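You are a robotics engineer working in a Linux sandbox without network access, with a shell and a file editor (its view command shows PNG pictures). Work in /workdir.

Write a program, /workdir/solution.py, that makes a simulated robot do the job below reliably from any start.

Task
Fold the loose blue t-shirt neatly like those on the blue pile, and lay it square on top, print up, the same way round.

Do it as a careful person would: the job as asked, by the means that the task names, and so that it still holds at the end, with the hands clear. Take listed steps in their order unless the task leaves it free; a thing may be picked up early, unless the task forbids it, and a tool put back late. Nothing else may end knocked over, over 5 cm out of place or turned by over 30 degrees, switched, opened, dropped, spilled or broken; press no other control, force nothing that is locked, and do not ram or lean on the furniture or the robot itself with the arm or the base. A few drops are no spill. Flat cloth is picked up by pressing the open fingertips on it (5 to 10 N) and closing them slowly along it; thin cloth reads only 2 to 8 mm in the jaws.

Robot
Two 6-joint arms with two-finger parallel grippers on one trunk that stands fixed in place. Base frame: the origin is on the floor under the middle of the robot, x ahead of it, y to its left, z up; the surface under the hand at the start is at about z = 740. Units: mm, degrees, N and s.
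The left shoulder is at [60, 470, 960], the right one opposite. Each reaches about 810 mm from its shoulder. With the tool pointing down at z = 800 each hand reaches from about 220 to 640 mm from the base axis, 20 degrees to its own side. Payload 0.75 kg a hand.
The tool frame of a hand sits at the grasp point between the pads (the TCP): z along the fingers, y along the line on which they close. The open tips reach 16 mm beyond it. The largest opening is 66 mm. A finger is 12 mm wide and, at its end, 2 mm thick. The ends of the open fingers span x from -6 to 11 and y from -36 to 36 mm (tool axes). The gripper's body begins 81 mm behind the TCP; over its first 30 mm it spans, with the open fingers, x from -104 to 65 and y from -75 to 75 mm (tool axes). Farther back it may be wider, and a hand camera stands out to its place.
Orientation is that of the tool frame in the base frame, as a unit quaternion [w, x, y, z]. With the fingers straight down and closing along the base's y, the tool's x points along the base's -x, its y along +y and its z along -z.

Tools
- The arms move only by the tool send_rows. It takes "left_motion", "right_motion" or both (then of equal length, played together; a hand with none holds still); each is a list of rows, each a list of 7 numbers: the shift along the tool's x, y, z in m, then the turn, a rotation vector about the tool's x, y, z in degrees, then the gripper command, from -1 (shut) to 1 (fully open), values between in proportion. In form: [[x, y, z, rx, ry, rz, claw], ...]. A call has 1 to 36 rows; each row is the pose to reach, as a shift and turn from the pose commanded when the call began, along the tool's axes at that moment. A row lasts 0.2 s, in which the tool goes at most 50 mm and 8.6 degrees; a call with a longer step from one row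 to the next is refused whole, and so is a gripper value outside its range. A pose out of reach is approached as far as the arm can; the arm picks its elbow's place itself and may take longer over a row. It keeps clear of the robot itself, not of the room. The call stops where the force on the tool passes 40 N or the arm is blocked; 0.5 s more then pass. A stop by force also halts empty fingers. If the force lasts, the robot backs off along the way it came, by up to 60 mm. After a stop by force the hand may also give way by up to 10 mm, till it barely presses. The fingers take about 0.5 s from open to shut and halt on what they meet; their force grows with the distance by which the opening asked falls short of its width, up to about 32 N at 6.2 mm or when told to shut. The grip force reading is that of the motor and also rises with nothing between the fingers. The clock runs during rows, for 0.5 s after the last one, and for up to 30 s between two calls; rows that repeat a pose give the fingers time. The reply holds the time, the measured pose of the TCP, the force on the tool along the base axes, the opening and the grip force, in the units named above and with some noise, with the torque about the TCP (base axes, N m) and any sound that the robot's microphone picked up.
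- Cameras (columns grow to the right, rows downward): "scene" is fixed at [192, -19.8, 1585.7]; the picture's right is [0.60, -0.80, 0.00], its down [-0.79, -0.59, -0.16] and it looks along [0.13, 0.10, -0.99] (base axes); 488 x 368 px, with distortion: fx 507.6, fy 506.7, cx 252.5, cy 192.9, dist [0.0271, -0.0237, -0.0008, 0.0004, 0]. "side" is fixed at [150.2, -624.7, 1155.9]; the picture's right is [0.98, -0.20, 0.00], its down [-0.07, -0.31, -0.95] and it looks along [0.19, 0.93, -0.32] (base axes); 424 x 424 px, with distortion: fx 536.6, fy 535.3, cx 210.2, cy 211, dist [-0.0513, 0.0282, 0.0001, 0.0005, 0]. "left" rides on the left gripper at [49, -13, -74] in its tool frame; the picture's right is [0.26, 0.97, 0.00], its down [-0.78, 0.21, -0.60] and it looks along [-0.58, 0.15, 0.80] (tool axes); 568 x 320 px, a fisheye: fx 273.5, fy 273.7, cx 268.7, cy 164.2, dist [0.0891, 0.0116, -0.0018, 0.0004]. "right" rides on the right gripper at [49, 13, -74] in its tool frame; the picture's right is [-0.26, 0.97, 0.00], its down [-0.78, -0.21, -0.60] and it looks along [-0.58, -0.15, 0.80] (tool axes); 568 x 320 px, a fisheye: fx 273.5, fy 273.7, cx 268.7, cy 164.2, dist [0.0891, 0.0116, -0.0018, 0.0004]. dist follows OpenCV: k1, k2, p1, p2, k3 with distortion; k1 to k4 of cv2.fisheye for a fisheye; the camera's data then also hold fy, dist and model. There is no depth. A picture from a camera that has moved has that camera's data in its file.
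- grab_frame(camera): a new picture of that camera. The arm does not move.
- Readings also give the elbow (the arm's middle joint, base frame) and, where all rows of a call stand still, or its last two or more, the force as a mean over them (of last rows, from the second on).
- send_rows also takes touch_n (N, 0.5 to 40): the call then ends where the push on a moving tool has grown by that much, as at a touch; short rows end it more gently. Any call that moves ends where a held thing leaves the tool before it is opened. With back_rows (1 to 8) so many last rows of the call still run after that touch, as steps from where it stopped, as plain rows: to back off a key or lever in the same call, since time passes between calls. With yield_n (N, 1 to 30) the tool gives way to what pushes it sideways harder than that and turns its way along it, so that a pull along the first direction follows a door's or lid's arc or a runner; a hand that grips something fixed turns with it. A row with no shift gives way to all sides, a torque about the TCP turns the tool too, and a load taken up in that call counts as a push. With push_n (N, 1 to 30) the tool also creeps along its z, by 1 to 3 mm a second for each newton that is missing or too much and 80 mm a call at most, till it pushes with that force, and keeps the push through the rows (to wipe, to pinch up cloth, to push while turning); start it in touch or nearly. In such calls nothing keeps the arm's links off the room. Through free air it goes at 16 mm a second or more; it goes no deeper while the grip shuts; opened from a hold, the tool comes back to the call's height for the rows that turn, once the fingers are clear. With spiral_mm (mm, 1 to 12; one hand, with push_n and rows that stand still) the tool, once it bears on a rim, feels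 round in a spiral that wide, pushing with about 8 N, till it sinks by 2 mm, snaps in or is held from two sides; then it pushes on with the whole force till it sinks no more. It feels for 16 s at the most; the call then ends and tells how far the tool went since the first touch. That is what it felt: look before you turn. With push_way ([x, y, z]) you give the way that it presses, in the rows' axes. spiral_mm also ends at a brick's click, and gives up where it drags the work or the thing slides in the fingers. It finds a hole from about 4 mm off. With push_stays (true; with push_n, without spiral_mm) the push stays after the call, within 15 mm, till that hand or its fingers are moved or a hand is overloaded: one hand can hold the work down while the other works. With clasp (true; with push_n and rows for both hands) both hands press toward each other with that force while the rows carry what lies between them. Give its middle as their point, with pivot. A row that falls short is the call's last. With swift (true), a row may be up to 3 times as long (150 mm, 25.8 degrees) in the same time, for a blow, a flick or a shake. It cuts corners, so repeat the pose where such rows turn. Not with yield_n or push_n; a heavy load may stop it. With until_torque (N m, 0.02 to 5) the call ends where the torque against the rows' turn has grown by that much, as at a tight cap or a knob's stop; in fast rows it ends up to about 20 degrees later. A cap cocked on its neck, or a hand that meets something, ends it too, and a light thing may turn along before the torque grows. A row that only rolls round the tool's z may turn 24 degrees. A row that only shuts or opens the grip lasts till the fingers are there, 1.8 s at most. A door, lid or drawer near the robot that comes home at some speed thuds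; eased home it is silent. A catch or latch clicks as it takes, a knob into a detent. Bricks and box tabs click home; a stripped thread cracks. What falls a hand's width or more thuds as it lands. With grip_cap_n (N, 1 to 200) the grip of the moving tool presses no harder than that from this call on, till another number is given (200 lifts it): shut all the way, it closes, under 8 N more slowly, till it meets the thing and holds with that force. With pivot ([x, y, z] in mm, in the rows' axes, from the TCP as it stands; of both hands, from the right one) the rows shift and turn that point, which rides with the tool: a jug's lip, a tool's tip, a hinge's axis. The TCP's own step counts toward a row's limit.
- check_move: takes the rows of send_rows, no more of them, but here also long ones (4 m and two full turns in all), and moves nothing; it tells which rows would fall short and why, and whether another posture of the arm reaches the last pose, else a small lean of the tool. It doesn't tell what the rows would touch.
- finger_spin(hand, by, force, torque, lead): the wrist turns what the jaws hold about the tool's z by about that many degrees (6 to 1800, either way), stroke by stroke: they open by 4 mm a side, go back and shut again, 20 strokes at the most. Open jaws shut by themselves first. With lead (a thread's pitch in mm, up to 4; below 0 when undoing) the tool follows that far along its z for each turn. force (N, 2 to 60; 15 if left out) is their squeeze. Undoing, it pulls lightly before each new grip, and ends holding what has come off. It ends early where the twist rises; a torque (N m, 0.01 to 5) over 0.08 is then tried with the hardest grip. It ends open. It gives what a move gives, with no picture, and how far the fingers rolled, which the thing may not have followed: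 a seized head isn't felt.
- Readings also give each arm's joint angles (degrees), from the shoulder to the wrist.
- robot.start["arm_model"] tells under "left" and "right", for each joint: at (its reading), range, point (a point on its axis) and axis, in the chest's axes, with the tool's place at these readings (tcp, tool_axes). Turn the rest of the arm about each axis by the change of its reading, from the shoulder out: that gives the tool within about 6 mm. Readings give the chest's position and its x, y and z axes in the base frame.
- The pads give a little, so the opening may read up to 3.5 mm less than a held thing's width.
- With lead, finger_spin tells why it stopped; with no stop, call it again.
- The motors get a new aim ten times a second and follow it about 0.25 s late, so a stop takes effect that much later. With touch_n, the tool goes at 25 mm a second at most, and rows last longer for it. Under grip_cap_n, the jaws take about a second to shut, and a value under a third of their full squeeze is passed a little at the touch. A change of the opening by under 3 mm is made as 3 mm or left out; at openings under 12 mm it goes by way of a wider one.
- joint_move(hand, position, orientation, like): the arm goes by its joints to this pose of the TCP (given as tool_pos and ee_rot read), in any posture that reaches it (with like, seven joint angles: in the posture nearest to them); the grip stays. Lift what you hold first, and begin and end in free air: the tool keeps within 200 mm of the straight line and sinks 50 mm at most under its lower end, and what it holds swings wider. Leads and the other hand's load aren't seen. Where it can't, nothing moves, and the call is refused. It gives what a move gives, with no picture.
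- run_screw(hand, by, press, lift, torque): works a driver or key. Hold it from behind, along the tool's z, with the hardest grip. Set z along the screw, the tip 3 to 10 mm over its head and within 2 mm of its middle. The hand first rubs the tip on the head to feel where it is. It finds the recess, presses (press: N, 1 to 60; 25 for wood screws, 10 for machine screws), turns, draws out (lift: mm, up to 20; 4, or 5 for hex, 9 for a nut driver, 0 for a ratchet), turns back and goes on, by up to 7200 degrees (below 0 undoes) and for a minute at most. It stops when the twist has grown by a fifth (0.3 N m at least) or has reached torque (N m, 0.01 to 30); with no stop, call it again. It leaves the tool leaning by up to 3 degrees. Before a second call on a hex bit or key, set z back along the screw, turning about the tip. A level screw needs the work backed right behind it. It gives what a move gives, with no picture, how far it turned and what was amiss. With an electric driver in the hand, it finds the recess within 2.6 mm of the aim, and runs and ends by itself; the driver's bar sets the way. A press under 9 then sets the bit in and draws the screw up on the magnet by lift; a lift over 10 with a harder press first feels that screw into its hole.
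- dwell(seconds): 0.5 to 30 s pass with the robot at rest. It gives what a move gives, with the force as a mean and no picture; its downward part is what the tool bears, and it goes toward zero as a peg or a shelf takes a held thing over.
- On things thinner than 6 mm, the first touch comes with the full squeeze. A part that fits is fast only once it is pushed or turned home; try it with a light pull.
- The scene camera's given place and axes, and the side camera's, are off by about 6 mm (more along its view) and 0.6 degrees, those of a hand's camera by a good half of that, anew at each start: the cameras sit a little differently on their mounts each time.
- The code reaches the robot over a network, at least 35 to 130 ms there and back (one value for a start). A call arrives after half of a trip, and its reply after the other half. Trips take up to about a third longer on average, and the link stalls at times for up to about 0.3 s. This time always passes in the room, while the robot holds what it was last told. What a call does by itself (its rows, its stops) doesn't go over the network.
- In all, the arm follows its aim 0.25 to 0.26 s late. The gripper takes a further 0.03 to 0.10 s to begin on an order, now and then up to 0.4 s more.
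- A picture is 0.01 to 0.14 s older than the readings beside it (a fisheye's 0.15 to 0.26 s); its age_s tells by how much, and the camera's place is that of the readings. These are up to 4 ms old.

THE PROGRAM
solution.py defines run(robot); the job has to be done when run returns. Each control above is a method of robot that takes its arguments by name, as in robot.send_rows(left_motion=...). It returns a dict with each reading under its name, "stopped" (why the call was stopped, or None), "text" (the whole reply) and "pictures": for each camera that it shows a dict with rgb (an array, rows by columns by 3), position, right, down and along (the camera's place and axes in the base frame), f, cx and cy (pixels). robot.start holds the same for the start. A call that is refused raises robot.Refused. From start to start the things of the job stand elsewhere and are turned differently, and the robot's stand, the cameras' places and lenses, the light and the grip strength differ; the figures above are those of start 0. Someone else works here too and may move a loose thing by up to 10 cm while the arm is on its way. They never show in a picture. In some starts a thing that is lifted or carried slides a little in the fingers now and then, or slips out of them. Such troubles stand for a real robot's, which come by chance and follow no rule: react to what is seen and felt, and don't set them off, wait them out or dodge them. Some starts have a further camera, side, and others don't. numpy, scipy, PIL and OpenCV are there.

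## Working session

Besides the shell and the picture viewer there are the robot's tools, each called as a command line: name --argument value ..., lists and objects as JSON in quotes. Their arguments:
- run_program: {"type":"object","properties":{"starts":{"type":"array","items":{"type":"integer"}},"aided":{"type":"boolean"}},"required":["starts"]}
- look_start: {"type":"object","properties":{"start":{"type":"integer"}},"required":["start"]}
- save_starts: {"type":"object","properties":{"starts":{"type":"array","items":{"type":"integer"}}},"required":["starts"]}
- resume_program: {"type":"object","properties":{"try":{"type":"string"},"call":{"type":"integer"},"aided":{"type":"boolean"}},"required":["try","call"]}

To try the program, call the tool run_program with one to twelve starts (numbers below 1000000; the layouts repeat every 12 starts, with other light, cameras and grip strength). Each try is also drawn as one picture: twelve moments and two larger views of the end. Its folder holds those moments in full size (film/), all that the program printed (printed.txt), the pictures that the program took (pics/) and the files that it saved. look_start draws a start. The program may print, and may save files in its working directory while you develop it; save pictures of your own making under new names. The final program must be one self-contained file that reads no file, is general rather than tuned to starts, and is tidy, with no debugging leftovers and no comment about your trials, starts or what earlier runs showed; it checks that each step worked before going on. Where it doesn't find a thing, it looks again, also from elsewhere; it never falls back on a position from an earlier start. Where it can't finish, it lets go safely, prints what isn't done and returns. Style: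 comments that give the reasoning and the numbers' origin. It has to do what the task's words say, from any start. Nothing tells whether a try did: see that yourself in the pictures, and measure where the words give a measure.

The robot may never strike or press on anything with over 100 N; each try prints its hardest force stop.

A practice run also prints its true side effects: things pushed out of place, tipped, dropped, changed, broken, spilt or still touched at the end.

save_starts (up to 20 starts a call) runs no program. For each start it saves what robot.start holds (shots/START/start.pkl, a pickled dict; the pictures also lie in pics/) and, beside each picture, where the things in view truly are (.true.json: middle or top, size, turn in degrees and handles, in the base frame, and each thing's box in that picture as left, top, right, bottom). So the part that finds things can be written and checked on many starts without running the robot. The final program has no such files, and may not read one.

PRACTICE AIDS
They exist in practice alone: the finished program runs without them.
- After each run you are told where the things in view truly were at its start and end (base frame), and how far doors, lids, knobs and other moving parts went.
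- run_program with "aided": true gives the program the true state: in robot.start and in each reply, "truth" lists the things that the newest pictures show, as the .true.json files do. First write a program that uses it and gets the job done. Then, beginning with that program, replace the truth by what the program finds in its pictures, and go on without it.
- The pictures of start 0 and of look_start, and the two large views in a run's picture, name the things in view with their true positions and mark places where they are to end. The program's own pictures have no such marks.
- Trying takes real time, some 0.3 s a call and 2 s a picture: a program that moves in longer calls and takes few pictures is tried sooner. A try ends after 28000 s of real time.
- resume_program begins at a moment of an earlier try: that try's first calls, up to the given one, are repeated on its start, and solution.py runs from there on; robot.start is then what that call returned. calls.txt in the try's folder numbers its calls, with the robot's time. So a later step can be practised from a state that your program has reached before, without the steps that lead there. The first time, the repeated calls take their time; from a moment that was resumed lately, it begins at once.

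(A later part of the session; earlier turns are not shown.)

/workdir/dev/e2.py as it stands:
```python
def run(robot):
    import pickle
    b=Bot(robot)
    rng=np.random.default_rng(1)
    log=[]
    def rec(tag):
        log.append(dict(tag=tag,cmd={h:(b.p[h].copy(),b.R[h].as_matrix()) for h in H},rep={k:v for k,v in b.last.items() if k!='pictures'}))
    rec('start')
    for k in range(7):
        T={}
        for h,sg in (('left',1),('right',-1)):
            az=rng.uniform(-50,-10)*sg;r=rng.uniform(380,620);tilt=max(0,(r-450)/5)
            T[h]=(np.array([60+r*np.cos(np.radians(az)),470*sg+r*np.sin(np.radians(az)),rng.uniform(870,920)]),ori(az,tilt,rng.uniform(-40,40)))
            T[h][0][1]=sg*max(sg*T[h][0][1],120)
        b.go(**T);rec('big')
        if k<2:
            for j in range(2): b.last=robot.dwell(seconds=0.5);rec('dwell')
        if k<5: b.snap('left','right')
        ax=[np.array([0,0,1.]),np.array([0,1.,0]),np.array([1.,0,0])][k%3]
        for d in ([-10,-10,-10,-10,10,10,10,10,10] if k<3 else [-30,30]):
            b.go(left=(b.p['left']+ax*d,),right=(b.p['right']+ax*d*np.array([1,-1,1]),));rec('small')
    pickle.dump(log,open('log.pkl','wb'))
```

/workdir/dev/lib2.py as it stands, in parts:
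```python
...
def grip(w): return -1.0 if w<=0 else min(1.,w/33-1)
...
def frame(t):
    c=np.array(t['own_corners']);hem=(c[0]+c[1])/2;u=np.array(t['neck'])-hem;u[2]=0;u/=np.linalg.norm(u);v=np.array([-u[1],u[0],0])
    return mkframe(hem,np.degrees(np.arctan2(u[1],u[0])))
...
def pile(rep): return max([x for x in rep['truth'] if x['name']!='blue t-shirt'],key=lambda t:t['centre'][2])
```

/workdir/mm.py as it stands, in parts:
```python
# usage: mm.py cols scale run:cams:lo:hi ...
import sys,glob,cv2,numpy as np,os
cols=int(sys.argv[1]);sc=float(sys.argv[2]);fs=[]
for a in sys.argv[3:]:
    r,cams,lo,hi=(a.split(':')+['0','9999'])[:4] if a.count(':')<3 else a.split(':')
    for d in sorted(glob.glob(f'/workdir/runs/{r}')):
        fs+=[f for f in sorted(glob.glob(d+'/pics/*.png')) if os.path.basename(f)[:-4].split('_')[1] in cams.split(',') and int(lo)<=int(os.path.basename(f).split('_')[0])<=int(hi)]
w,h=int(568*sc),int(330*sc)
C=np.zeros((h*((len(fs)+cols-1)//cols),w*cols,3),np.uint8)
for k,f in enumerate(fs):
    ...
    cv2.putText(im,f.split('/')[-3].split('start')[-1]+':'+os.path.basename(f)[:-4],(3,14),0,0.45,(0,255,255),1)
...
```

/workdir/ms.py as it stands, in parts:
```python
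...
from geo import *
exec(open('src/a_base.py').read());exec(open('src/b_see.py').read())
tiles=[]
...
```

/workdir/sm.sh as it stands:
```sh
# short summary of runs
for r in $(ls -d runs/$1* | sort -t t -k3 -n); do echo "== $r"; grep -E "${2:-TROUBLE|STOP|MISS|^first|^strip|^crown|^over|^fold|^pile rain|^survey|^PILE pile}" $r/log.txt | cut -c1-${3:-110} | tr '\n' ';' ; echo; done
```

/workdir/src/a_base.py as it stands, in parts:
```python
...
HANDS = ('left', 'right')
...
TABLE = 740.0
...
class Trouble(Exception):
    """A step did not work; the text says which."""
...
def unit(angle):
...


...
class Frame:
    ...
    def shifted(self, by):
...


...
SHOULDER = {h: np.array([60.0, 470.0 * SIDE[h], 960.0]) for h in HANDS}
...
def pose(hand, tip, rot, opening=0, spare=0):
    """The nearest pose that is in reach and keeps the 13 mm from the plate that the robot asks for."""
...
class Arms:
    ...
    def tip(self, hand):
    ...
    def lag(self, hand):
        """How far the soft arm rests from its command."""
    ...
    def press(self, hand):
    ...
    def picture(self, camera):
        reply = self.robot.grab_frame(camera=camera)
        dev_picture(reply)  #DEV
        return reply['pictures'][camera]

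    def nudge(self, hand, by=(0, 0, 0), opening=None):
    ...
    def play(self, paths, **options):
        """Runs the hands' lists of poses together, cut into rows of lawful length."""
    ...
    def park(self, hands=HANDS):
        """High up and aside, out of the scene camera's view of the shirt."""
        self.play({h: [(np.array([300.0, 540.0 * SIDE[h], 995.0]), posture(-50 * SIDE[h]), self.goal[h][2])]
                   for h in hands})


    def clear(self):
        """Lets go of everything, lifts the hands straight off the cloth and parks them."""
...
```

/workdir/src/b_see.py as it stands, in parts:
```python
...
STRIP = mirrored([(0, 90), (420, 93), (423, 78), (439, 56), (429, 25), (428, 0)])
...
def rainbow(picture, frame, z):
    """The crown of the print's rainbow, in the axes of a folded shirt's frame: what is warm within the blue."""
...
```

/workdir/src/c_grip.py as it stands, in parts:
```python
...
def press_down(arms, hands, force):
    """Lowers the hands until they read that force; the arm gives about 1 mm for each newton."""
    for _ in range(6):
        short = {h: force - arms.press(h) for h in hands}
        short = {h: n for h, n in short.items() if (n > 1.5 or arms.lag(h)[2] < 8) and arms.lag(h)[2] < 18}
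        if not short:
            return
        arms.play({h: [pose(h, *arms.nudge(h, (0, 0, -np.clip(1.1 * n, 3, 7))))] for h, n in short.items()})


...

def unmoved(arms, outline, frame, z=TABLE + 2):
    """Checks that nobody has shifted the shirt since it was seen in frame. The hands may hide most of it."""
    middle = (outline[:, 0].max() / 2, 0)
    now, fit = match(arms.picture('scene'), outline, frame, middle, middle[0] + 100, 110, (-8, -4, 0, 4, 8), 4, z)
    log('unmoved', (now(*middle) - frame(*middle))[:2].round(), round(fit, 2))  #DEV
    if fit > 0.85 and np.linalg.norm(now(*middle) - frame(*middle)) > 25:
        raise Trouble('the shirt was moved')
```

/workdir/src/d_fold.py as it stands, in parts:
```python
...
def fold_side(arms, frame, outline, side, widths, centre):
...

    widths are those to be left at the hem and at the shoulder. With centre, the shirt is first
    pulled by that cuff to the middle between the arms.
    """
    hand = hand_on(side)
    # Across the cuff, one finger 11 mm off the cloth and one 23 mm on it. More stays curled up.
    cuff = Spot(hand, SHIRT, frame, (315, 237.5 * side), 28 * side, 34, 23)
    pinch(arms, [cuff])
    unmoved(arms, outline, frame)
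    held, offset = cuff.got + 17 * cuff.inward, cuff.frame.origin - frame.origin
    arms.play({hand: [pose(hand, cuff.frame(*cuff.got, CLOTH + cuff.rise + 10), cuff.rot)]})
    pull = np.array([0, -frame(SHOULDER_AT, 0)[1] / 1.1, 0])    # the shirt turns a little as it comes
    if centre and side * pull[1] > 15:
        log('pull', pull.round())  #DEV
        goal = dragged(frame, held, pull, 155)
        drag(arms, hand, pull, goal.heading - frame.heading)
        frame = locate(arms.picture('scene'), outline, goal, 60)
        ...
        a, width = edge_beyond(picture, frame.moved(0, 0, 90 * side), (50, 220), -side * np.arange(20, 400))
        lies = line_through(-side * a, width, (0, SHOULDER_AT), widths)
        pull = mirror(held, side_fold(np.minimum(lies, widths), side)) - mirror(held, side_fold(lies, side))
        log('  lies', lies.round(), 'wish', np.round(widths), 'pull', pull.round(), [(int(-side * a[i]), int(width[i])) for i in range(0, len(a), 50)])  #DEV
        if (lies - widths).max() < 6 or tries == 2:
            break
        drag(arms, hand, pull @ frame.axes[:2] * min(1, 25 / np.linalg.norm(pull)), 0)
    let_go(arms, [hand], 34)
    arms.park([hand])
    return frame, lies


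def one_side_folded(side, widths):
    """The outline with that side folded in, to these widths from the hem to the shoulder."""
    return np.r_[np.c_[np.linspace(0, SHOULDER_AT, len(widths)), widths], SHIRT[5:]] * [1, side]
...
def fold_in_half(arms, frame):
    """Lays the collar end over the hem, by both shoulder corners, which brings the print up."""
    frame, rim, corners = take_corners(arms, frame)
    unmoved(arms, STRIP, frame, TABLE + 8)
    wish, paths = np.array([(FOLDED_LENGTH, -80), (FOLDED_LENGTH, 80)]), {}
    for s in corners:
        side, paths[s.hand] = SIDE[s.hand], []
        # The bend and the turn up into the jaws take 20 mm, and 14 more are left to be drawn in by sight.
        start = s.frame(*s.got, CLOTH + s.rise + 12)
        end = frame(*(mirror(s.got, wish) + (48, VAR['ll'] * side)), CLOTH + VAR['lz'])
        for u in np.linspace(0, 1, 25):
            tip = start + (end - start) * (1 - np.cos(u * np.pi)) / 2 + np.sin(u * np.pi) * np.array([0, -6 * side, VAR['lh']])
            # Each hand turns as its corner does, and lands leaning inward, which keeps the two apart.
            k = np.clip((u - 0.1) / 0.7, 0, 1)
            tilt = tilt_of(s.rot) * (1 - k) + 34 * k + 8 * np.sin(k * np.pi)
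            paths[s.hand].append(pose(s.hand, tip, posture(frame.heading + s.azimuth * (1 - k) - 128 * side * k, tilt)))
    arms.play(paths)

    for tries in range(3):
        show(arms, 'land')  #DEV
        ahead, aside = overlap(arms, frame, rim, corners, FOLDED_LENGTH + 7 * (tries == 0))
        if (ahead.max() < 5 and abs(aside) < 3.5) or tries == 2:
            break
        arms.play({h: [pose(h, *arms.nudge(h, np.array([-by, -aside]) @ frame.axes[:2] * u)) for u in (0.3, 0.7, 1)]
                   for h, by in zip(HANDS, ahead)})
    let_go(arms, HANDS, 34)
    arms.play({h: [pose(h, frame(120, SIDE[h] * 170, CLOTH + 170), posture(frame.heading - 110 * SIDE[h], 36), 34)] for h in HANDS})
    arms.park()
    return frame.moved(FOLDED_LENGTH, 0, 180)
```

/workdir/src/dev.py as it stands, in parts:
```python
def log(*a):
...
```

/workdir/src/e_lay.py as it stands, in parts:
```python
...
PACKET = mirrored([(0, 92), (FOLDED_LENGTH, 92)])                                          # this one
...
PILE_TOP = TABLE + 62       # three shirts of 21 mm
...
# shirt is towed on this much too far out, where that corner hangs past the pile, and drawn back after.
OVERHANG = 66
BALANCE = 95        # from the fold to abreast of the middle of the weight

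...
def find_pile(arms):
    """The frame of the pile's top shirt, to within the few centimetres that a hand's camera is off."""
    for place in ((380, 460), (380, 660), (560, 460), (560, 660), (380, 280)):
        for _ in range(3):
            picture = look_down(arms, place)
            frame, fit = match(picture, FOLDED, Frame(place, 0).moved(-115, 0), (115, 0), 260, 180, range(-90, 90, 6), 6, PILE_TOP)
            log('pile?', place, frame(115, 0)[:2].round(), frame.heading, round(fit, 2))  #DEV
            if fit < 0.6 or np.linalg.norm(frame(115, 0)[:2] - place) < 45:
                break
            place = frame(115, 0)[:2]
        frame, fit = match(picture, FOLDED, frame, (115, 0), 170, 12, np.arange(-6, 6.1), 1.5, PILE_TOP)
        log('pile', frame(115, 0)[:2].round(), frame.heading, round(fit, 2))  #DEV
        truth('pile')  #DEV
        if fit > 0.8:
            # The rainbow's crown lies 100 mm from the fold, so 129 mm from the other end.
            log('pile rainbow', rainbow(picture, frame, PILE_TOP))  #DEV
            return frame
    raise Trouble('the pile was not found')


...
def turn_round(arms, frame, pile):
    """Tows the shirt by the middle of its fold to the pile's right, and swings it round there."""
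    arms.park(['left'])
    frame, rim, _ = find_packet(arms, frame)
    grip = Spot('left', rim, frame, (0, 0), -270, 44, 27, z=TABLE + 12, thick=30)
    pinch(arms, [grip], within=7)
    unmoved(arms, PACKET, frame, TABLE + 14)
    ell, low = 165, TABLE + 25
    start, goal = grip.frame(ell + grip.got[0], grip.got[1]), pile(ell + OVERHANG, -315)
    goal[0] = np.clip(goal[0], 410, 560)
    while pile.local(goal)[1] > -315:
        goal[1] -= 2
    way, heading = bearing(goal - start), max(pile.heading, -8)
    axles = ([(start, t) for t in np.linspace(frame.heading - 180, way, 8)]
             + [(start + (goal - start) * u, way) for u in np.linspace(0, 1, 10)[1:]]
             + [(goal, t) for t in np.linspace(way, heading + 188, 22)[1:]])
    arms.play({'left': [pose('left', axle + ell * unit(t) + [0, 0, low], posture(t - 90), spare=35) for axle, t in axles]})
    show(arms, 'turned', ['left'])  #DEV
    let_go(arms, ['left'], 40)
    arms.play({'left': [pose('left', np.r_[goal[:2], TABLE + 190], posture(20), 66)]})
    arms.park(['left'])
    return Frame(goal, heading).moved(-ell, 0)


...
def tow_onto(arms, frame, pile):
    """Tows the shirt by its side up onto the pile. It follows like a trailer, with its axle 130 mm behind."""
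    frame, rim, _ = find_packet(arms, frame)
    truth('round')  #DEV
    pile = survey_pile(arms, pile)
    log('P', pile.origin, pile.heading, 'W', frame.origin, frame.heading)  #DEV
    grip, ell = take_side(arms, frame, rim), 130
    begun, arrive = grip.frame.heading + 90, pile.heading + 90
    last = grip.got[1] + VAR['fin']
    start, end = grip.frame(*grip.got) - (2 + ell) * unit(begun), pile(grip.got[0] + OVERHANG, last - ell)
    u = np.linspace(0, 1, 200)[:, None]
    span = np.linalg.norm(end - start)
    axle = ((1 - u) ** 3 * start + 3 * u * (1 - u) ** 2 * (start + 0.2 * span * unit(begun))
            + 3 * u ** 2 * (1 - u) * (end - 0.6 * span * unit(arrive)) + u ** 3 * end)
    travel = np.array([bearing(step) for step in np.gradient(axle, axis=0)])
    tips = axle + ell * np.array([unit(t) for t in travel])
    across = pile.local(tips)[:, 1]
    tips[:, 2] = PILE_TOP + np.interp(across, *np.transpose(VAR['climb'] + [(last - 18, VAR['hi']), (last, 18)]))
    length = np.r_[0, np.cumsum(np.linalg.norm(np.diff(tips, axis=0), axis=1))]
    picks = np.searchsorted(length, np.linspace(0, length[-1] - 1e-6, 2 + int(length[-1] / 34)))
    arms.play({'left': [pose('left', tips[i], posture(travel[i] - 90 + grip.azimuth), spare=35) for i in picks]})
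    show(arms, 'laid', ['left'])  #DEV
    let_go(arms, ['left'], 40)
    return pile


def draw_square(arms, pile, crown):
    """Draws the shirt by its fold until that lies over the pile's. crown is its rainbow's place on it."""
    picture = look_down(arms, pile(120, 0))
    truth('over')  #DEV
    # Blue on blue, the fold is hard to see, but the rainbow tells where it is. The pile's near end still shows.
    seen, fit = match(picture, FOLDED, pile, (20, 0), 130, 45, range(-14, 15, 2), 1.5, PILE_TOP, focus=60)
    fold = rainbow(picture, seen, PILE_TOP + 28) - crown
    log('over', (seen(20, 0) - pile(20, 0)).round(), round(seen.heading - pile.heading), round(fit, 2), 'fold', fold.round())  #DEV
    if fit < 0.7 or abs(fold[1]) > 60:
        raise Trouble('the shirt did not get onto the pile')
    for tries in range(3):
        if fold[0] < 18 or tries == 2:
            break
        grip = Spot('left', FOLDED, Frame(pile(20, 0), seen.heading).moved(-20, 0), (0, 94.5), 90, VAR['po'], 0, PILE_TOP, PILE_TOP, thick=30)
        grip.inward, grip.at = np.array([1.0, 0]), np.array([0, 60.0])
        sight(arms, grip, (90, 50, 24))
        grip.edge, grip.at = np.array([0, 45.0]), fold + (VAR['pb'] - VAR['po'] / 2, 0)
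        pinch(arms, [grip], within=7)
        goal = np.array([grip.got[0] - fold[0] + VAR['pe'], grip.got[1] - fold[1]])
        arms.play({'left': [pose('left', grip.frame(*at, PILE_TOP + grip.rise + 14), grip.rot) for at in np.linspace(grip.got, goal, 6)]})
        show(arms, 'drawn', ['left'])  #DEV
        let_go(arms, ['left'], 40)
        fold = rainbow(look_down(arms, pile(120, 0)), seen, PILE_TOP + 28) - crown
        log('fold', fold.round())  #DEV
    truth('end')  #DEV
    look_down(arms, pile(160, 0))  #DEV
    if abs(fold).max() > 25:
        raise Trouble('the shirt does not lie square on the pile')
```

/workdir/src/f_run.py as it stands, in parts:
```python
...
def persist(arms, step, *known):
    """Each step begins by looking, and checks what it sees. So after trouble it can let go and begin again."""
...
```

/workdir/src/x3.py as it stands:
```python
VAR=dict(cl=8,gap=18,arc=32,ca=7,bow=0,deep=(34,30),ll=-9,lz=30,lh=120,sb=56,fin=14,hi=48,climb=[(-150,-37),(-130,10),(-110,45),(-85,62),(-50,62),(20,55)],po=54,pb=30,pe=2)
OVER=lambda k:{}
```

```bash
cd /workdir && cp -r src dev/src_063 && python - <<'E'
import re
def sub(f,a,b):
    s=open('src/'+f).read();assert s.count(a)==1,(f,a,s.count(a));open('src/'+f,'w').write(s.replace(a,b))
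sub('a_base.py',"""for h in HANDS}

    def rot(self, hand):""","""for h in HANDS}
        self.scene_error = np.zeros(3)      # where the hands find things, less where the scene camera shows them

    def rot(self, hand):""")
sub('a_base.py',"""        return reply['pictures'][camera]
""","""        picture = reply['pictures'][camera]
        return dict(picture, position=picture['position'] + self.scene_error) if camera == 'scene' else picture
""")
sub('a_base.py',"""                   for h in hands})


    def clear""","""                   for h in hands})

    def clear""")
sub('d_fold.py',"""    arms.park([hand])
    return frame, lies
""","""    arms.park([hand])
    # The hands' errors are their own, so the mean of both cuffs' offsets is that of the scene camera.
    learnt = offset / 2 if centre else offset
    arms.scene_error += learnt
    return frame.shifted(learnt), lies
""")
sub('d_fold.py',"unmoved(arms, outline, frame)","unmoved(arms, outline, frame, 14)")
sub('d_fold.py',"unmoved(arms, STRIP, frame, TABLE + 8)","unmoved(arms, STRIP, frame, 32, TABLE + 8)")
sub('d_fold.py',"+ (48, VAR['ll'] * side)","+ (54, VAR['ll'] * side)")
s=open('src/e_lay.py').read().replace("unmoved(arms, PACKET, frame, TABLE + 14)","unmoved(arms, PACKET, frame, 36, TABLE + 14)");open('src/e_lay.py','w').write(s)
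sub('c_grip.py',"def unmoved(arms, outline, frame, z=TABLE + 2):","def unmoved(arms, outline, frame, within, z=TABLE + 2):")
sub('c_grip.py',"frame(*middle)) > 25:","frame(*middle)) > within:")
sub('c_grip.py','''    """Lowers the hands until they read that force; the arm gives about 1 mm for each newton."""
    for _ in range(6):
        short = {h: force - arms.press(h) for h in hands}
        short = {h: n for h, n in short.items() if (n > 1.5 or arms.lag(h)[2] < 8) and arms.lag(h)[2] < 18}
        if not short:
            return
        arms.play({h: [pose(h, *arms.nudge(h, (0, 0, -np.clip(1.1 * n, 3, 7))))] for h, n in short.items()})
''','''    """Lowers the hands until they read that force.

    Friction alone can read nearly as much, so the arm must also have given by 8 mm, or read 6 N more.
    For each newton it gives 1 mm when stretched out, and a third of that near the shoulder.
    """
    for _ in range(8):
        short = {h: force - arms.press(h) for h in hands}
        short = {h: n for h, n in short.items() if n > (1.5 if arms.lag(h)[2] > 8 else -6) and arms.lag(h)[2] < 18}
        if not short:
            return
        give = {h: np.clip(np.linalg.norm(arms.tip(h) - SHOULDER[h]) / 550, 0.3, 1.1) for h in short}
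        arms.play({h: [pose(h, *arms.nudge(h, (0, 0, -np.clip(give[h] * n, 3, 7 * give[h]))))] for h, n in short.items()})
''')
sub('e_lay.py',"OVERHANG = 66\n","OVERHANG = 56\nCRAB = 8\n")
sub('e_lay.py',"pile(ell + OVERHANG, -315)","pile(ell + OVERHANG + 315 * np.tan(np.radians(CRAB)), -315)")
sub('e_lay.py',"pile.heading + 90\n","pile.heading + 90 + CRAB\n")
sub('e_lay.py',"pile(grip.got[0] + OVERHANG, last - ell)","pile(grip.got[0] + OVERHANG, last) - ell * unit(arrive)")
sub('e_lay.py',"VAR['po'], 0, PILE_TOP, PILE_TOP, thick=30)","VAR['po'], 0, PILE_TOP + 12, PILE_TOP, thick=20)")
sub('e_lay.py',"grip.frame(*at, PILE_TOP + grip.rise + 14)","grip.frame(*at, grip.top + grip.rise + 14)")
sub('e_lay.py',"""            # The rainbow's crown lies 100 mm from the fold, so 129 mm from the other end.
            log('pile rainbow', rainbow(picture, frame, PILE_TOP))  #DEV
""","""            # The rainbow lies 50 to 100 mm from the fold; the other way round it would end at 179 mm.
            if rainbow(picture, frame, PILE_TOP)[0] > 140:
                raise Trouble('the pile heads toward the robot')
""")
sub('f_run.py',"draw_square(arms, pile, crown)","persist(arms, draw_square, pile, crown)")
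sub('x3.py',"fin=14","fin=17")
E
python mk.py x3
```

```text
(no output)
```

run_program --starts '[15,60,14,23,18,16]' --aided true

```text
start 15: the program ran to its end; ended at 162 s after 127 calls; force stops 0; side effects: none; picture: runs/064_start15/film.png
truly, at the start (base frame, mm): blue t-shirt middle [438.0, 28.0, 742.0], its own corners (two of the hem, then the upper outer ends) [[197.0, -123.0, 742.0], [218.0, 209.0, 742.0], [569.0, 273.0, 743.0], [537.0, -231.0, 743.0]], the middle of its top edge [641.0, 16.0, 742.0], 100% lying open; folded blue t-shirt middle [375.0, 505.0, 792.0], turned -114.0 degrees
truly, at the end (base frame, mm): blue t-shirt middle [386.0, 511.0, 815.0], its own corners (two of the hem, then the upper outer ends) [[521.0, 514.0, 793.0], [471.0, 415.0, 799.0], [388.0, 518.0, 812.0], [380.0, 494.0, 807.0]], the middle of its top edge [472.0, 486.0, 810.0], 28% lying open; folded blue t-shirt middle [375.0, 507.0, 792.0], turned -113.0 degrees; folded blue t-shirt middle [382.0, 501.0, 771.0], turned -113.0 degrees; folded blue t-shirt middle [378.0, 510.0, 750.0], turned -116.0 degrees

start 60: the program ran to its end; ended at 163 s after 126 calls; force stops 0; side effects: none; picture: runs/064_start60/film.png
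truly, at the start (base frame, mm): blue t-shirt middle [457.0, -1.0, 742.0], its own corners (two of the hem, then the upper outer ends) [[304.0, -242.0, 742.0], [180.0, 67.0, 742.0], [469.0, 276.0, 743.0], [657.0, -192.0, 743.0]], the middle of its top edge [645.0, 75.0, 742.0], 100% lying open; folded blue t-shirt middle [363.0, 419.0, 792.0], turned -88.0 degrees; folded blue t-shirt middle [376.0, 420.0, 771.0], turned -87.0 degrees; folded blue t-shirt middle [368.0, 423.0, 750.0], turned -90.0 degrees
truly, at the end (base frame, mm): blue t-shirt middle [355.0, 421.0, 814.0], its own corners (two of the hem, then the upper outer ends) [[479.0, 491.0, 806.0], [476.0, 349.0, 798.0], [360.0, 425.0, 816.0], [318.0, 440.0, 817.0]], the middle of its top edge [436.0, 448.0, 808.0], 30% lying open; folded blue t-shirt middle [360.0, 429.0, 792.0], turned -83.0 degrees; folded blue t-shirt middle [376.0, 420.0, 771.0], turned -87.0 degrees; folded blue t-shirt middle [368.0, 423.0, 750.0], turned -90.0 degrees

start 14: the program ran to its end; ended at 170 s after 133 calls; force stops 0; side effects: none; picture: runs/064_start14/film.png
truly, at the start (base frame, mm): blue t-shirt middle [458.0, 93.0, 742.0], its own corners (two of the hem, then the upper outer ends) [[243.0, -95.0, 742.0], [212.0, 237.0, 742.0], [549.0, 355.0, 743.0], [596.0, -148.0, 743.0]], the middle of its top edge [660.0, 112.0, 742.0], 100% lying open; folded blue t-shirt middle [398.0, 500.0, 792.0], turned -115.0 degrees; folded blue t-shirt middle [405.0, 496.0, 771.0], turned -113.0 degrees
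truly, at the end (base frame, mm): blue t-shirt middle [384.0, 513.0, 815.0], its own corners (two of the hem, then the upper outer ends) [[511.0, 519.0, 808.0], [476.0, 411.0, 808.0], [398.0, 532.0, 818.0], [365.0, 529.0, 807.0]], the middle of its top edge [470.0, 492.0, 811.0], 29% lying open; folded blue t-shirt middle [399.0, 506.0, 792.0], turned -111.0 degrees; folded blue t-shirt middle [405.0, 496.0, 771.0], turned -113.0 degrees; folded blue t-shirt middle [401.0, 506.0, 750.0], turned -116.0 degrees

start 23: the program ran to its end; ended at 176 s after 128 calls; force stops 0; side effects: none; picture: runs/064_start23/film.png
truly, at the start (base frame, mm): blue t-shirt middle [437.0, 20.0, 742.0], its own corners (two of the hem, then the upper outer ends) [[199.0, -137.0, 742.0], [213.0, 196.0, 742.0], [563.0, 267.0, 743.0], [541.0, -237.0, 743.0]], the middle of its top edge [640.0, 11.0, 742.0], 100% lying open; folded blue t-shirt middle [344.0, 496.0, 792.0], turned -64.0 degrees; folded blue t-shirt middle [354.0, 495.0, 771.0], turned -63.0 degrees; folded blue t-shirt middle [346.0, 497.0, 750.0], turned -66.0 degrees
truly, at the end (base frame, mm): blue t-shirt middle [331.0, 505.0, 817.0], its own corners (two of the hem, then the upper outer ends) [[387.0, 627.0, 803.0], [464.0, 523.0, 806.0], [339.0, 523.0, 815.0], [330.0, 520.0, 807.0]], the middle of its top edge [404.0, 551.0, 808.0], 28% lying open; folded blue t-shirt middle [339.0, 502.0, 792.0], turned -60.0 degrees; folded blue t-shirt middle [354.0, 495.0, 771.0], turned -63.0 degrees; folded blue t-shirt middle [346.0, 497.0, 750.0], turned -66.0 degrees

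start 18: the program ran to its end; ended at 546 s after 414 calls; force stops 0; side effects: none; picture: runs/064_start18/film.png
truly, at the start (base frame, mm): blue t-shirt middle [444.0, -66.0, 742.0], its own corners (two of the hem, then the upper outer ends) [[216.0, -238.0, 742.0], [209.0, 95.0, 742.0], [553.0, 189.0, 743.0], [565.0, -316.0, 743.0]], the middle of its top edge [647.0, -62.0, 742.0], 100% lying open; folded blue t-shirt middle [398.0, 495.0, 792.0], turned -70.0 degrees
truly, at the end (base frame, mm): blue t-shirt middle [431.0, 104.0, 750.0], its own corners (two of the hem, then the upper outer ends) [[277.0, 184.0, 746.0], [249.0, 203.0, 748.0], [520.0, 21.0, 754.0], [533.0, 79.0, 760.0]], the middle of its top edge [608.0, 53.0, 742.0], 43% lying open; folded blue t-shirt middle [398.0, 495.0, 792.0], turned -70.0 degrees; folded blue t-shirt middle [409.0, 496.0, 771.0], turned -69.0 degrees; folded blue t-shirt middle [402.0, 501.0, 750.0], turned -72.0 degrees
The shirt is not folded on the pile: the cloth could not be pinched

start 16: the program ran to its end; ended at 178 s after 127 calls; force stops 0; side effects: none; picture: runs/064_start16/film.png
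truly, at the start (base frame, mm): blue t-shirt middle [451.0, 41.0, 742.0], its own corners (two of the hem, then the upper outer ends) [[212.0, -115.0, 742.0], [228.0, 218.0, 742.0], [578.0, 287.0, 743.0], [554.0, -217.0, 743.0]], the middle of its top edge [654.0, 31.0, 742.0], 100% lying open; folded blue t-shirt middle [339.0, 468.0, 792.0], turned -106.0 degrees; folded blue t-shirt middle [347.0, 460.0, 771.0], turned -105.0 degrees; folded blue t-shirt middle [342.0, 469.0, 750.0], turned -108.0 degrees
truly, at the end (base frame, mm): blue t-shirt middle [389.0, 476.0, 811.0], its own corners (two of the hem, then the upper outer ends) [[468.0, 527.0, 768.0], [462.0, 407.0, 754.0], [399.0, 527.0, 819.0], [377.0, 470.0, 807.0]], the middle of its top edge [478.0, 498.0, 784.0], 24% lying open; folded blue t-shirt middle [338.0, 472.0, 792.0], turned -104.0 degrees
The shirt is not folded on the pile: the print does not show
```

```bash
cd /workdir && python e2.py 064 4 2; sh sm.sh 064 "TROUBLE|STOP|MISS|^first|^strip|^crown|^over|^fold|^survey|^PILE pile|  fold" 90 | cut -c1-1500
```

```text
064_start14 drag [-1.  6.] 4 corners [[7, -86], [9, 82], [226, -94], [220, 90]] yaw -1 hem [[214, 52], [220, -61]] neck [186.  12.] top 842
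064_start15 drag [-1.  2.] 1 corners [[31, -87], [31, 96], [253, -70], [251, 87]] yaw 0 hem [[246, 63], [239, -47]] neck [212.  19.] top 848
064_start23 drag [-1.  8.] 4 corners [[16, -88], [33, 76], [239, -76], [224, 112]] yaw -6 hem [[219, 84], [233, -44]] neck [195.  10.] top 854
064_start60 drag [-2. 10.] 5 corners [[13, -95], [14, 81], [223, -116], [240, 78]] yaw 0 hem [[240, 47], [220, -94]] neck [192.  10.] top 838
== runs/064_start14
first [94. 88. 96.];strip [274.  27.] -4.8 len 430.0 w [180, 179, 175, 174, 177] off 56.2;strip [189. -48.] 2.9 len 440.0 w [182, 179, 177, 176, 175] off 0.0;  fold [219.1 216.1] 82 hem 18.5 aside -6.3;  fold [217.2 214.1] 79 hem 18.5 aside -1.7;crown [81.  5.];PILE pile [398.0, 500.0, 792.0] -25.0;survey [391. 500.   0.] -24.3;over [-2. 27.  0.] 2 0.95 fold [ 69. -16.];fold [ 0. -6.];
== runs/064_start15
first [88. 91. 92.];strip [218.  22.] -5.3 len 440.0 w [188, 187, 181, 184, 186] off 14.7;strip [201.  28.] -4.1 len 440.0 w [190, 189, 185, 184, 186] off 0.0;  fold [224.5 222.9] 122 hem 10.5 aside 3.4;  fold [217.8 220.7] 151 hem 1.5 aside 1.5;  fold [217.9 219.4] 151 hem -4.5 aside 1.7;crown [86.  2.];PILE pile [375.0, 505.0, 792.0] -24.0;survey [370. 495.   0.] -20.5;over [29.  4.  0.] -4 0.96 fold [48. -2.];fold [ 3. -3.];
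== runs/064_start16
first [92. 88. 93.];strip [237.  49.] -6.8 len 444.0 w [171, 174, 170, 172, 177] off 22.1;strip [198.  62.] -5.7 len 446.0 w [166, 172, 172, 173, 177] off 0.0;  fold [211.1 212.5] 127 hem 13.5 aside 11.6;  fold [209.1 212.5] 135 hem 13.5 aside 4.0;  fold [209.8 213.5] 122 hem 12.5 aside 0.3;crown [98. -6.];PILE pile [339.0, 468.0, 792.0] -16.0;survey [328. 460.   0.] -9.8;MISS ['left'];TROUBLE draw_square the print does not show;TROUBLE draw_square the print does not show;TROUBLE draw_square the print does not show;
== runs/064_start18
first [91. 90. 97.];strip [230. -50.] 7.8 len 440.0 w [174, 176, 174, 174, 180] off 20.0;strip [206. -56.] 6.8 len 442.0 w [172, 176, 176, 175, 180] off 0.0;MISS ['right'];MISS ['right'];TROUBLE fold_in_half the shirt was moved;strip [225. -53.] -1.5 len 426.0 w [176, 182, 177, 184, 166] off 45.5;strip [170. -71.] 6.2 len 444.0 w [171, 177, 177, 180, 186] off 13.6;strip [158. -51.] 3.4 len 442.0 w [179, 184, 181, 181, 184] off 21.7;strip [156. -46.] 2.5 len 442.0 w [172, 181, 180, 180, 184] off 22.4;MISS ['right'];TROUBLE corners a place to grip is out of reach;strip [ 208. -108.] 24.6 len 416.0 w [184, 188, 180, 175, 148] off 57.0;strip [165. -67.] 15.0 len 444.0 w [156, 186, 184, 178, 188] off 35.8;strip [161. -66.] 14.4 len 446.0 w [152, 188, 186, 179, 189] off 38.0;strip [158. -57.] 13.0 len 448.0 w [149, 190, 185, 178, 189] off 36.9;TROUBLE corners a place to grip is out of reach;strip [207. -79.] 20.9 len 426.0 w [189, 194, 185, 181, 179] off 51.3;strip [159.  -7.] 7.0 len 448.0 w [180, 191, 186, 181, 190] off 25.8;strip [156.   5.] 4.9 len 446.0 w [178, 190, 186, 180, 192] off 25.9;strip [154.  14.] 3.5 len 446.0 w [178, 190, 186, 180, 192] off 26.2;TROUBLE corners a place to grip is out of reach;TROUBLE fold_in_half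 the shoulder corners could not be taken;strip [192. -13.] 10.6 len 428.0 w [186, 193, 186, 179, 174] off 24.9;strip [159.  33.] 2.1 len 448.0 w [177, 189, 186, 181, 190] off 18.8;strip [159.  34.] 2.0 len 448.0 w [181, 191, 188, 182, 189] off 19.0;strip [1
== runs/064_start23
first [95. 92. 87.];strip [216.  34.] -6.6 len 442.0 w [182, 182, 184, 182, 186] off 13.0;strip [204.  42.] -6.4 len 442.0 w [181, 184, 186, 183, 186] off 0.0;  fold [223.7 224.5] 106 hem 13.5 aside 1.3;  fold [217.2 219.5] 89 hem 5.5 aside 1.6;  fold [217.9 218.3] 88 hem 1.5 aside 0.6;crown [83.  0.];PILE pile [344.0, 496.0, 792.0] 26.0;survey [349. 487.   0.] 27.7;over [ 7. 22.  0.] 0 0.95 fold [51. -8.];fold [-5. -3.];
== runs/064_start60
first [94. 90. 92.];strip [270. -96.] 13.1 len 434.0 w [188, 189, 179, 176, 179] off 51.5;strip [210. -44.] 5.8 len 440.0 w [189, 189, 184, 178, 178] off 0.0;  fold [222.8 220.5] 125 hem 14.5 aside 5.0;  fold [217.9 215.1] 87 hem 14.5 aside 1.4;crown [84.  2.];PILE pile [363.0, 419.0, 792.0] 2.0;survey [360. 413.   0.] 3.5;over [ 1. 35.  0.] 6 0.93 fold [ 57. -14.];fold [ -9. -12.];
```

View /workdir/m.png

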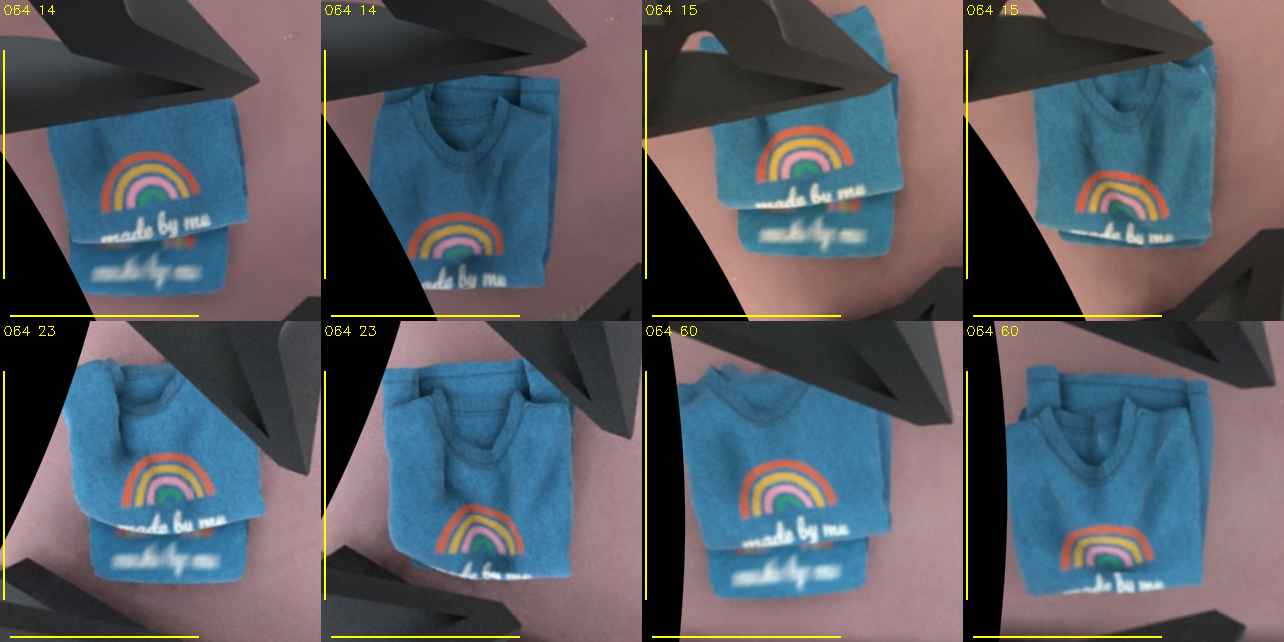

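```bash
cd /workdir && sed -n '/MARK half/,$p' runs/064_start16/log.txt | cut -c1-220 | head -50; ls runs/064_start16/pics | tail -22 | tr '\n' ' '; echo; sed -n '/^corners/,/TROUBLE/p' runs/064_start18/log.txt | head -32 | cut -c1-200
```

```text
MARK half 15
TRUTH half {'corners': [[407, -49, 743], [420, 117, 759], [222, 135, 743], [205, -28, 749]], 'top_z': 785, 'own_corners': [[216, -23, 749], [226, 118, 746], [315, -8, 765], [350, 38, 745]], 'neck': [220, 40, 746]}
crown [98. -6.]
pile? (380, 460) [344. 436.] -12.0 0.96
pile [348. 438.] -16.0 0.95
MARK pile 15
PILE pile [339.0, 468.0, 792.0] -16.0
TRUTH pile {'corners': [[407, -49, 743], [420, 117, 759], [222, 135, 743], [205, -28, 749]], 'top_z': 785, 'own_corners': [[216, -23, 749], [226, 118, 746], [315, -8, 765], [350, 38, 745]], 'neck': [220, 40, 746]}
locate [424.  37.] 175.3 0.96
packet [420.  37.] 175.2638042503564 [218. 194.]
  look left [-4.  0.] 0 0.92 lag [ 1. -3.  7.] tilt 0.0 az -270.0 rise 0
down t 108.0 | l [408.  43. 734.] e[ 5. -5. 14.] F[ 1. -2. 13.] w44.1
  miss left [-3.  0.]
shut t 110.0 | l [408.  43. 734.] e[ 4. -7. 11.] F[ 3. -4. 10.] w3.5
unmoved [16. -5.] 0.97
turned t 119.5 | l [245.  92. 765.] e[1. 1. 5.] F[-4.  8.  2.] w3.1
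locate [219.  97.] 4.5 0.95
packet [224.  98.] 4.5 [213. 194.]
MARK round 18
TRUTH round {'corners': [[236, -3, 756], [435, 12, 742], [425, 177, 748], [220, 151, 753]], 'top_z': 783, 'own_corners': [[414, 170, 750], [430, 29, 746], [317, 139, 764], [294, 86, 745]], 'neck': [415, 108, 746]}
  look left [-23.  23.] 0 0.97 lag [ 2. -3.  2.] tilt 0.0 az 0.0 rise 0
  look left [-5. 11.] 2 0.98 lag [-2. -3. -8.] tilt 0.0 az 0.0 rise 0
  look left [ -4. -14.] 6 0.96 lag [ 3. -8. -1.] tilt 0.0 az 0.0 rise 0
  look left [-1. -3.] 8 0.92 lag [ 2. -7. -2.] tilt 0.0 az 0.0 rise 0
survey [328. 460.   0.] -9.8
P [214.33782813 479.97065303   0.        ] -9.77417093557422 W [224.05225009  97.82553643   0.        ] 4.5
  look left [-5.  3.] 4 0.97 lag [ 2. -3.  3.] tilt 0.0 az 0.0 rise 0
  look left [-0.  1.] 0 0.99 lag [ 0. -3.  5.] tilt 0.0 az 0.0 rise 0
down t 138.8 | l [306. 187. 737.] e[ 5. -7. 12.] F[-4.  5. 20.] w65.5
  miss left [-3.  2.]
shut t 141.4 | l [307. 177. 737.] e[  5. -12.  12.] F[ 2. -4. 15.] w5.1
MISS ['left']
  look left [  1. -14.] -2 0.98 lag [-2. -1. -3.] tilt 0.0 az 0.0 rise 5
down t 146.1 | l [310. 167. 739.] e[ 2. -3. 10.] F[-6.  9. 17.] w65.5
  miss left [-3.  0.]
shut t 148.7 | l [311. 157. 739.] e[ 4. -8. 11.] F[-1. -1. 10.] w6.2
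unmoved [  5. -16.] 0.93
got [98. 70.] [ -4. -10.   0.]
laid t 152.6 | l [381. 539. 820.] e[ 1. -2.  4.] F[2. 1. 3.] w5.9
MARK over 19
PILE over [338.0, 472.0, 792.0] -14.0
TRUTH over {'corners': [[305, 381, 814], [480, 391, 754], [490, 546, 788], [302, 545, 814]], 'top_z': 847, 'own_corners': [[468, 527, 768], [462, 407, 754], [399, 527, 819], [377, 470, 807]], 'neck': [478, 498, 784]}
TROUBLE draw_square the print does not show
MARK over 19
PILE over [338.0, 472.0, 792.0] -14.0
TRUTH over {'corners': [[305, 381, 814], [480, 391, 754], [490, 546, 788], [302, 545, 814]], 'top_z': 847, 'own_corners': [[468, 527, 768], [462, 407, 754], [399, 527, 819], [377, 470, 807]], 'neck': [478, 498, 784]}
TROUBLE draw_square the print does not show
MARK over 19
PILE over [338.0, 472.0, 792.0] -14.0
TRUTH over {'corners': [[305, 381, 814], [480, 391, 754], [490, 546, 788], [302, 545, 814]], 'top_z': 847, 'own_corners': [[468, 527, 768], [462, 407, 754], [399, 527, 819], [377, 470, 807]], 'neck': [478, 498, 784]}
108_left.json 108_left.png 110_left.json 110_left.png 112_left.json 112_left.png 114_left.json 114_left.png 118_left.json 118_left.png 120_left.json 120_left.png 127_left.json 127_left.png 132_scene.json 132_scene.png 137_left.json 137_left.png 141_left.json 141_left.png 144_left.json 144_left.png 
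corners [array([428.,  85.]), array([418., -89.])]
  look left [7. 4.] 0 0.99 lag [-4. -4. -0.] tilt 30.0 az -45.0 rise 0
  look right [8. 4.] 0 0.98 lag [-1.  1.  0.] tilt 32.0 az 45.0 rise 0
down t 71.2 | l [621.  78. 737.] e[ 4. -5. 15.] F[-12.   9.  12.] w43.5 | r [632. -89. 737.] e[ 1.  4. 11.] F[-13.  -6.  11.] w43.8
  look left [-9.  3.] -2 0.97 lag [ 4. -5. 15.] tilt 30.0 az -45.0 rise 8
  miss left [-15.   3.]
  look right [-9. -7.] 4 0.95 lag [ 1.  4. 11.] tilt 36.0 az 45.0 rise 4
  miss right [-10.  -9.]
down t 76.0 | l [606.  81. 738.] e[ 5. -3. 15.] F[-12.  10.  13.] w43.8 | r [622. -97. 734.] e[ 2.  5. 14.] F[-11.  -6.  12.] w44.1
  look left [-2.  1.] 0 0.97 lag [ 5. -3. 15.] tilt 30.0 az -45.0 rise 9
  miss left [-3. -1.]
  look right [6. 1.] 10 0.95 lag [ 2.  5. 14.] tilt 36.0 az 45.0 rise 4
  miss right [ 5. -0.]
shut t 81.8 | l [606.  81. 738.] e[ 3. -9. 14.] F[-10.   6.   9.] w2.7 | r [622. -97. 734.] e[ 0. 10. 14.] F[-8. -4. 10.] w0.0
MISS ['right']
  look right [ 1. -3.] -4 0.97 lag [ -5.   1. -14.] tilt 36.0 az 45.0 rise 4
down t 87.8 | r [632. -95. 730.] e[ 3.  7. 17.] F[-10.  -6.  14.] w44.4
  look right [6. 5.] 2 0.95 lag [ 3.  7. 17.] tilt 36.0 az 45.0 rise 4
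  miss right [-0.  0.]
shut t 93.5 | r [632. -95. 730.] e[ 2. 13. 17.] F[-4. -2. 12.] w0.0
MISS ['right']
  look right [-4.  1.] 2 0.95 lag [ -3.  -1. -20.] tilt 36.0 az 45.0 rise 4
down t 99.8 | r [629. -85. 727.] e[ 7.  7. 21.] F[-11.  -7.  16.] w43.8
  look right [13.  5.] 2 0.93 lag [ 7.  7. 21.] tilt 36.0 az 45.0 rise 4
  miss right [ 4. -3.]
shut t 102.3 | r [629. -85. 727.] e[ 4. 14. 21.] F[-12.  -6.  14.] w1.8
unmoved [33. -4.] 0.97
TROUBLE fold_in_half the shirt was moved
corners [array([424.,  86.]), array([410., -88.])]
  look left [4. 4.] 2 0.99 lag [-5. -2. -3.] tilt 22.0 az -45.0 rise 0
  look right [6. 1.] -4 0.98 lag [ -8. -12. -22.] tilt 10.0 az 45.0 rise 0
down t 173.3 | l [574.  57. 737.] e[ 1. -6. 13.] F[-9.  6. 15.] w44.4 | r [575. -98. 737.] e[ 6. -2.  6.] F[ 6.  4. 21.] w44.4
```

View /workdir/runs/064_start16/film.png

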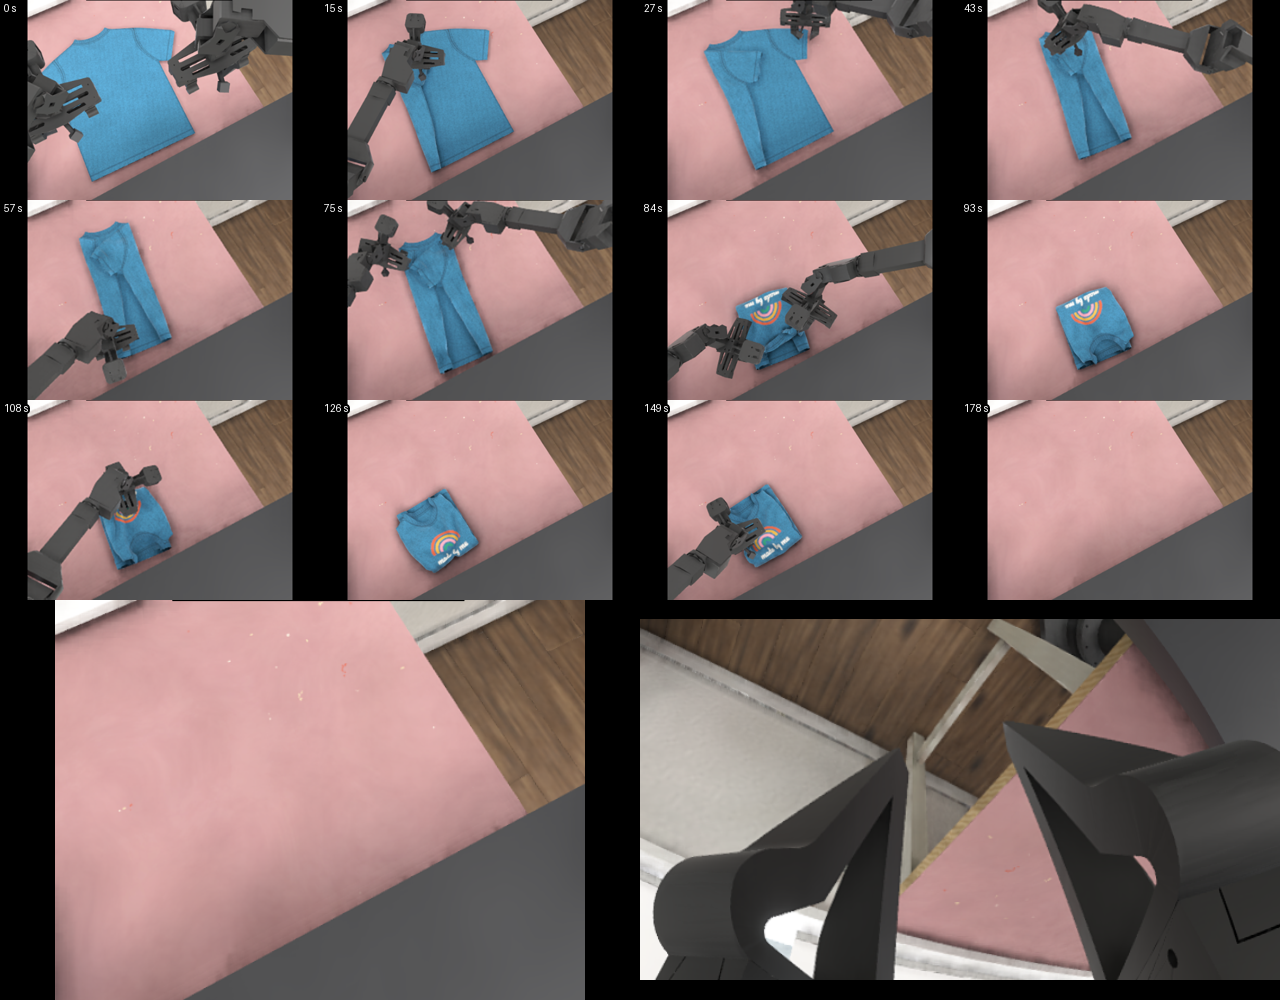

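```bash
cd /workdir && ls runs/064_start18/pics/*.png | sed 's/.*\///' | sed -n 20,52p | tr '\n' ' '; grep -n "send_rows\|grab" runs/064_start18/calls.txt | sed -n 56,62p | cut -c1-100; python mm.py 3 0.9 064_start16:left:152:160 064_start18:right:55:100
```

```text
042_right.png 045_right.png 050_right.png 058_scene.png 060_left.png 061_right.png 064_left.png 065_right.png 071_left.png 072_right.png 078_right.png 083_right.png 088_right.png 093_right.png 095_scene.png 099_scene.png 101_left.png 104_left.png 107_left.png 114_scene.png 116_left.png 120_left.png 125_left.png 131_left.png 138_scene.png 140_left.png 142_left.png 149_scene.png 151_left.png 152_right.png 154_left.png 155_right.png 158_right.png 56:56 71.2 s grab_frame
57:57 71.4 s grab_frame
58:58 72.2 s send_rows
59:59 73.6 s send_rows
60:60 74.4 s send_rows
61:61 75.2 s send_rows
62:62 76.0 s send_rows
7 (891, 1533, 3)
```

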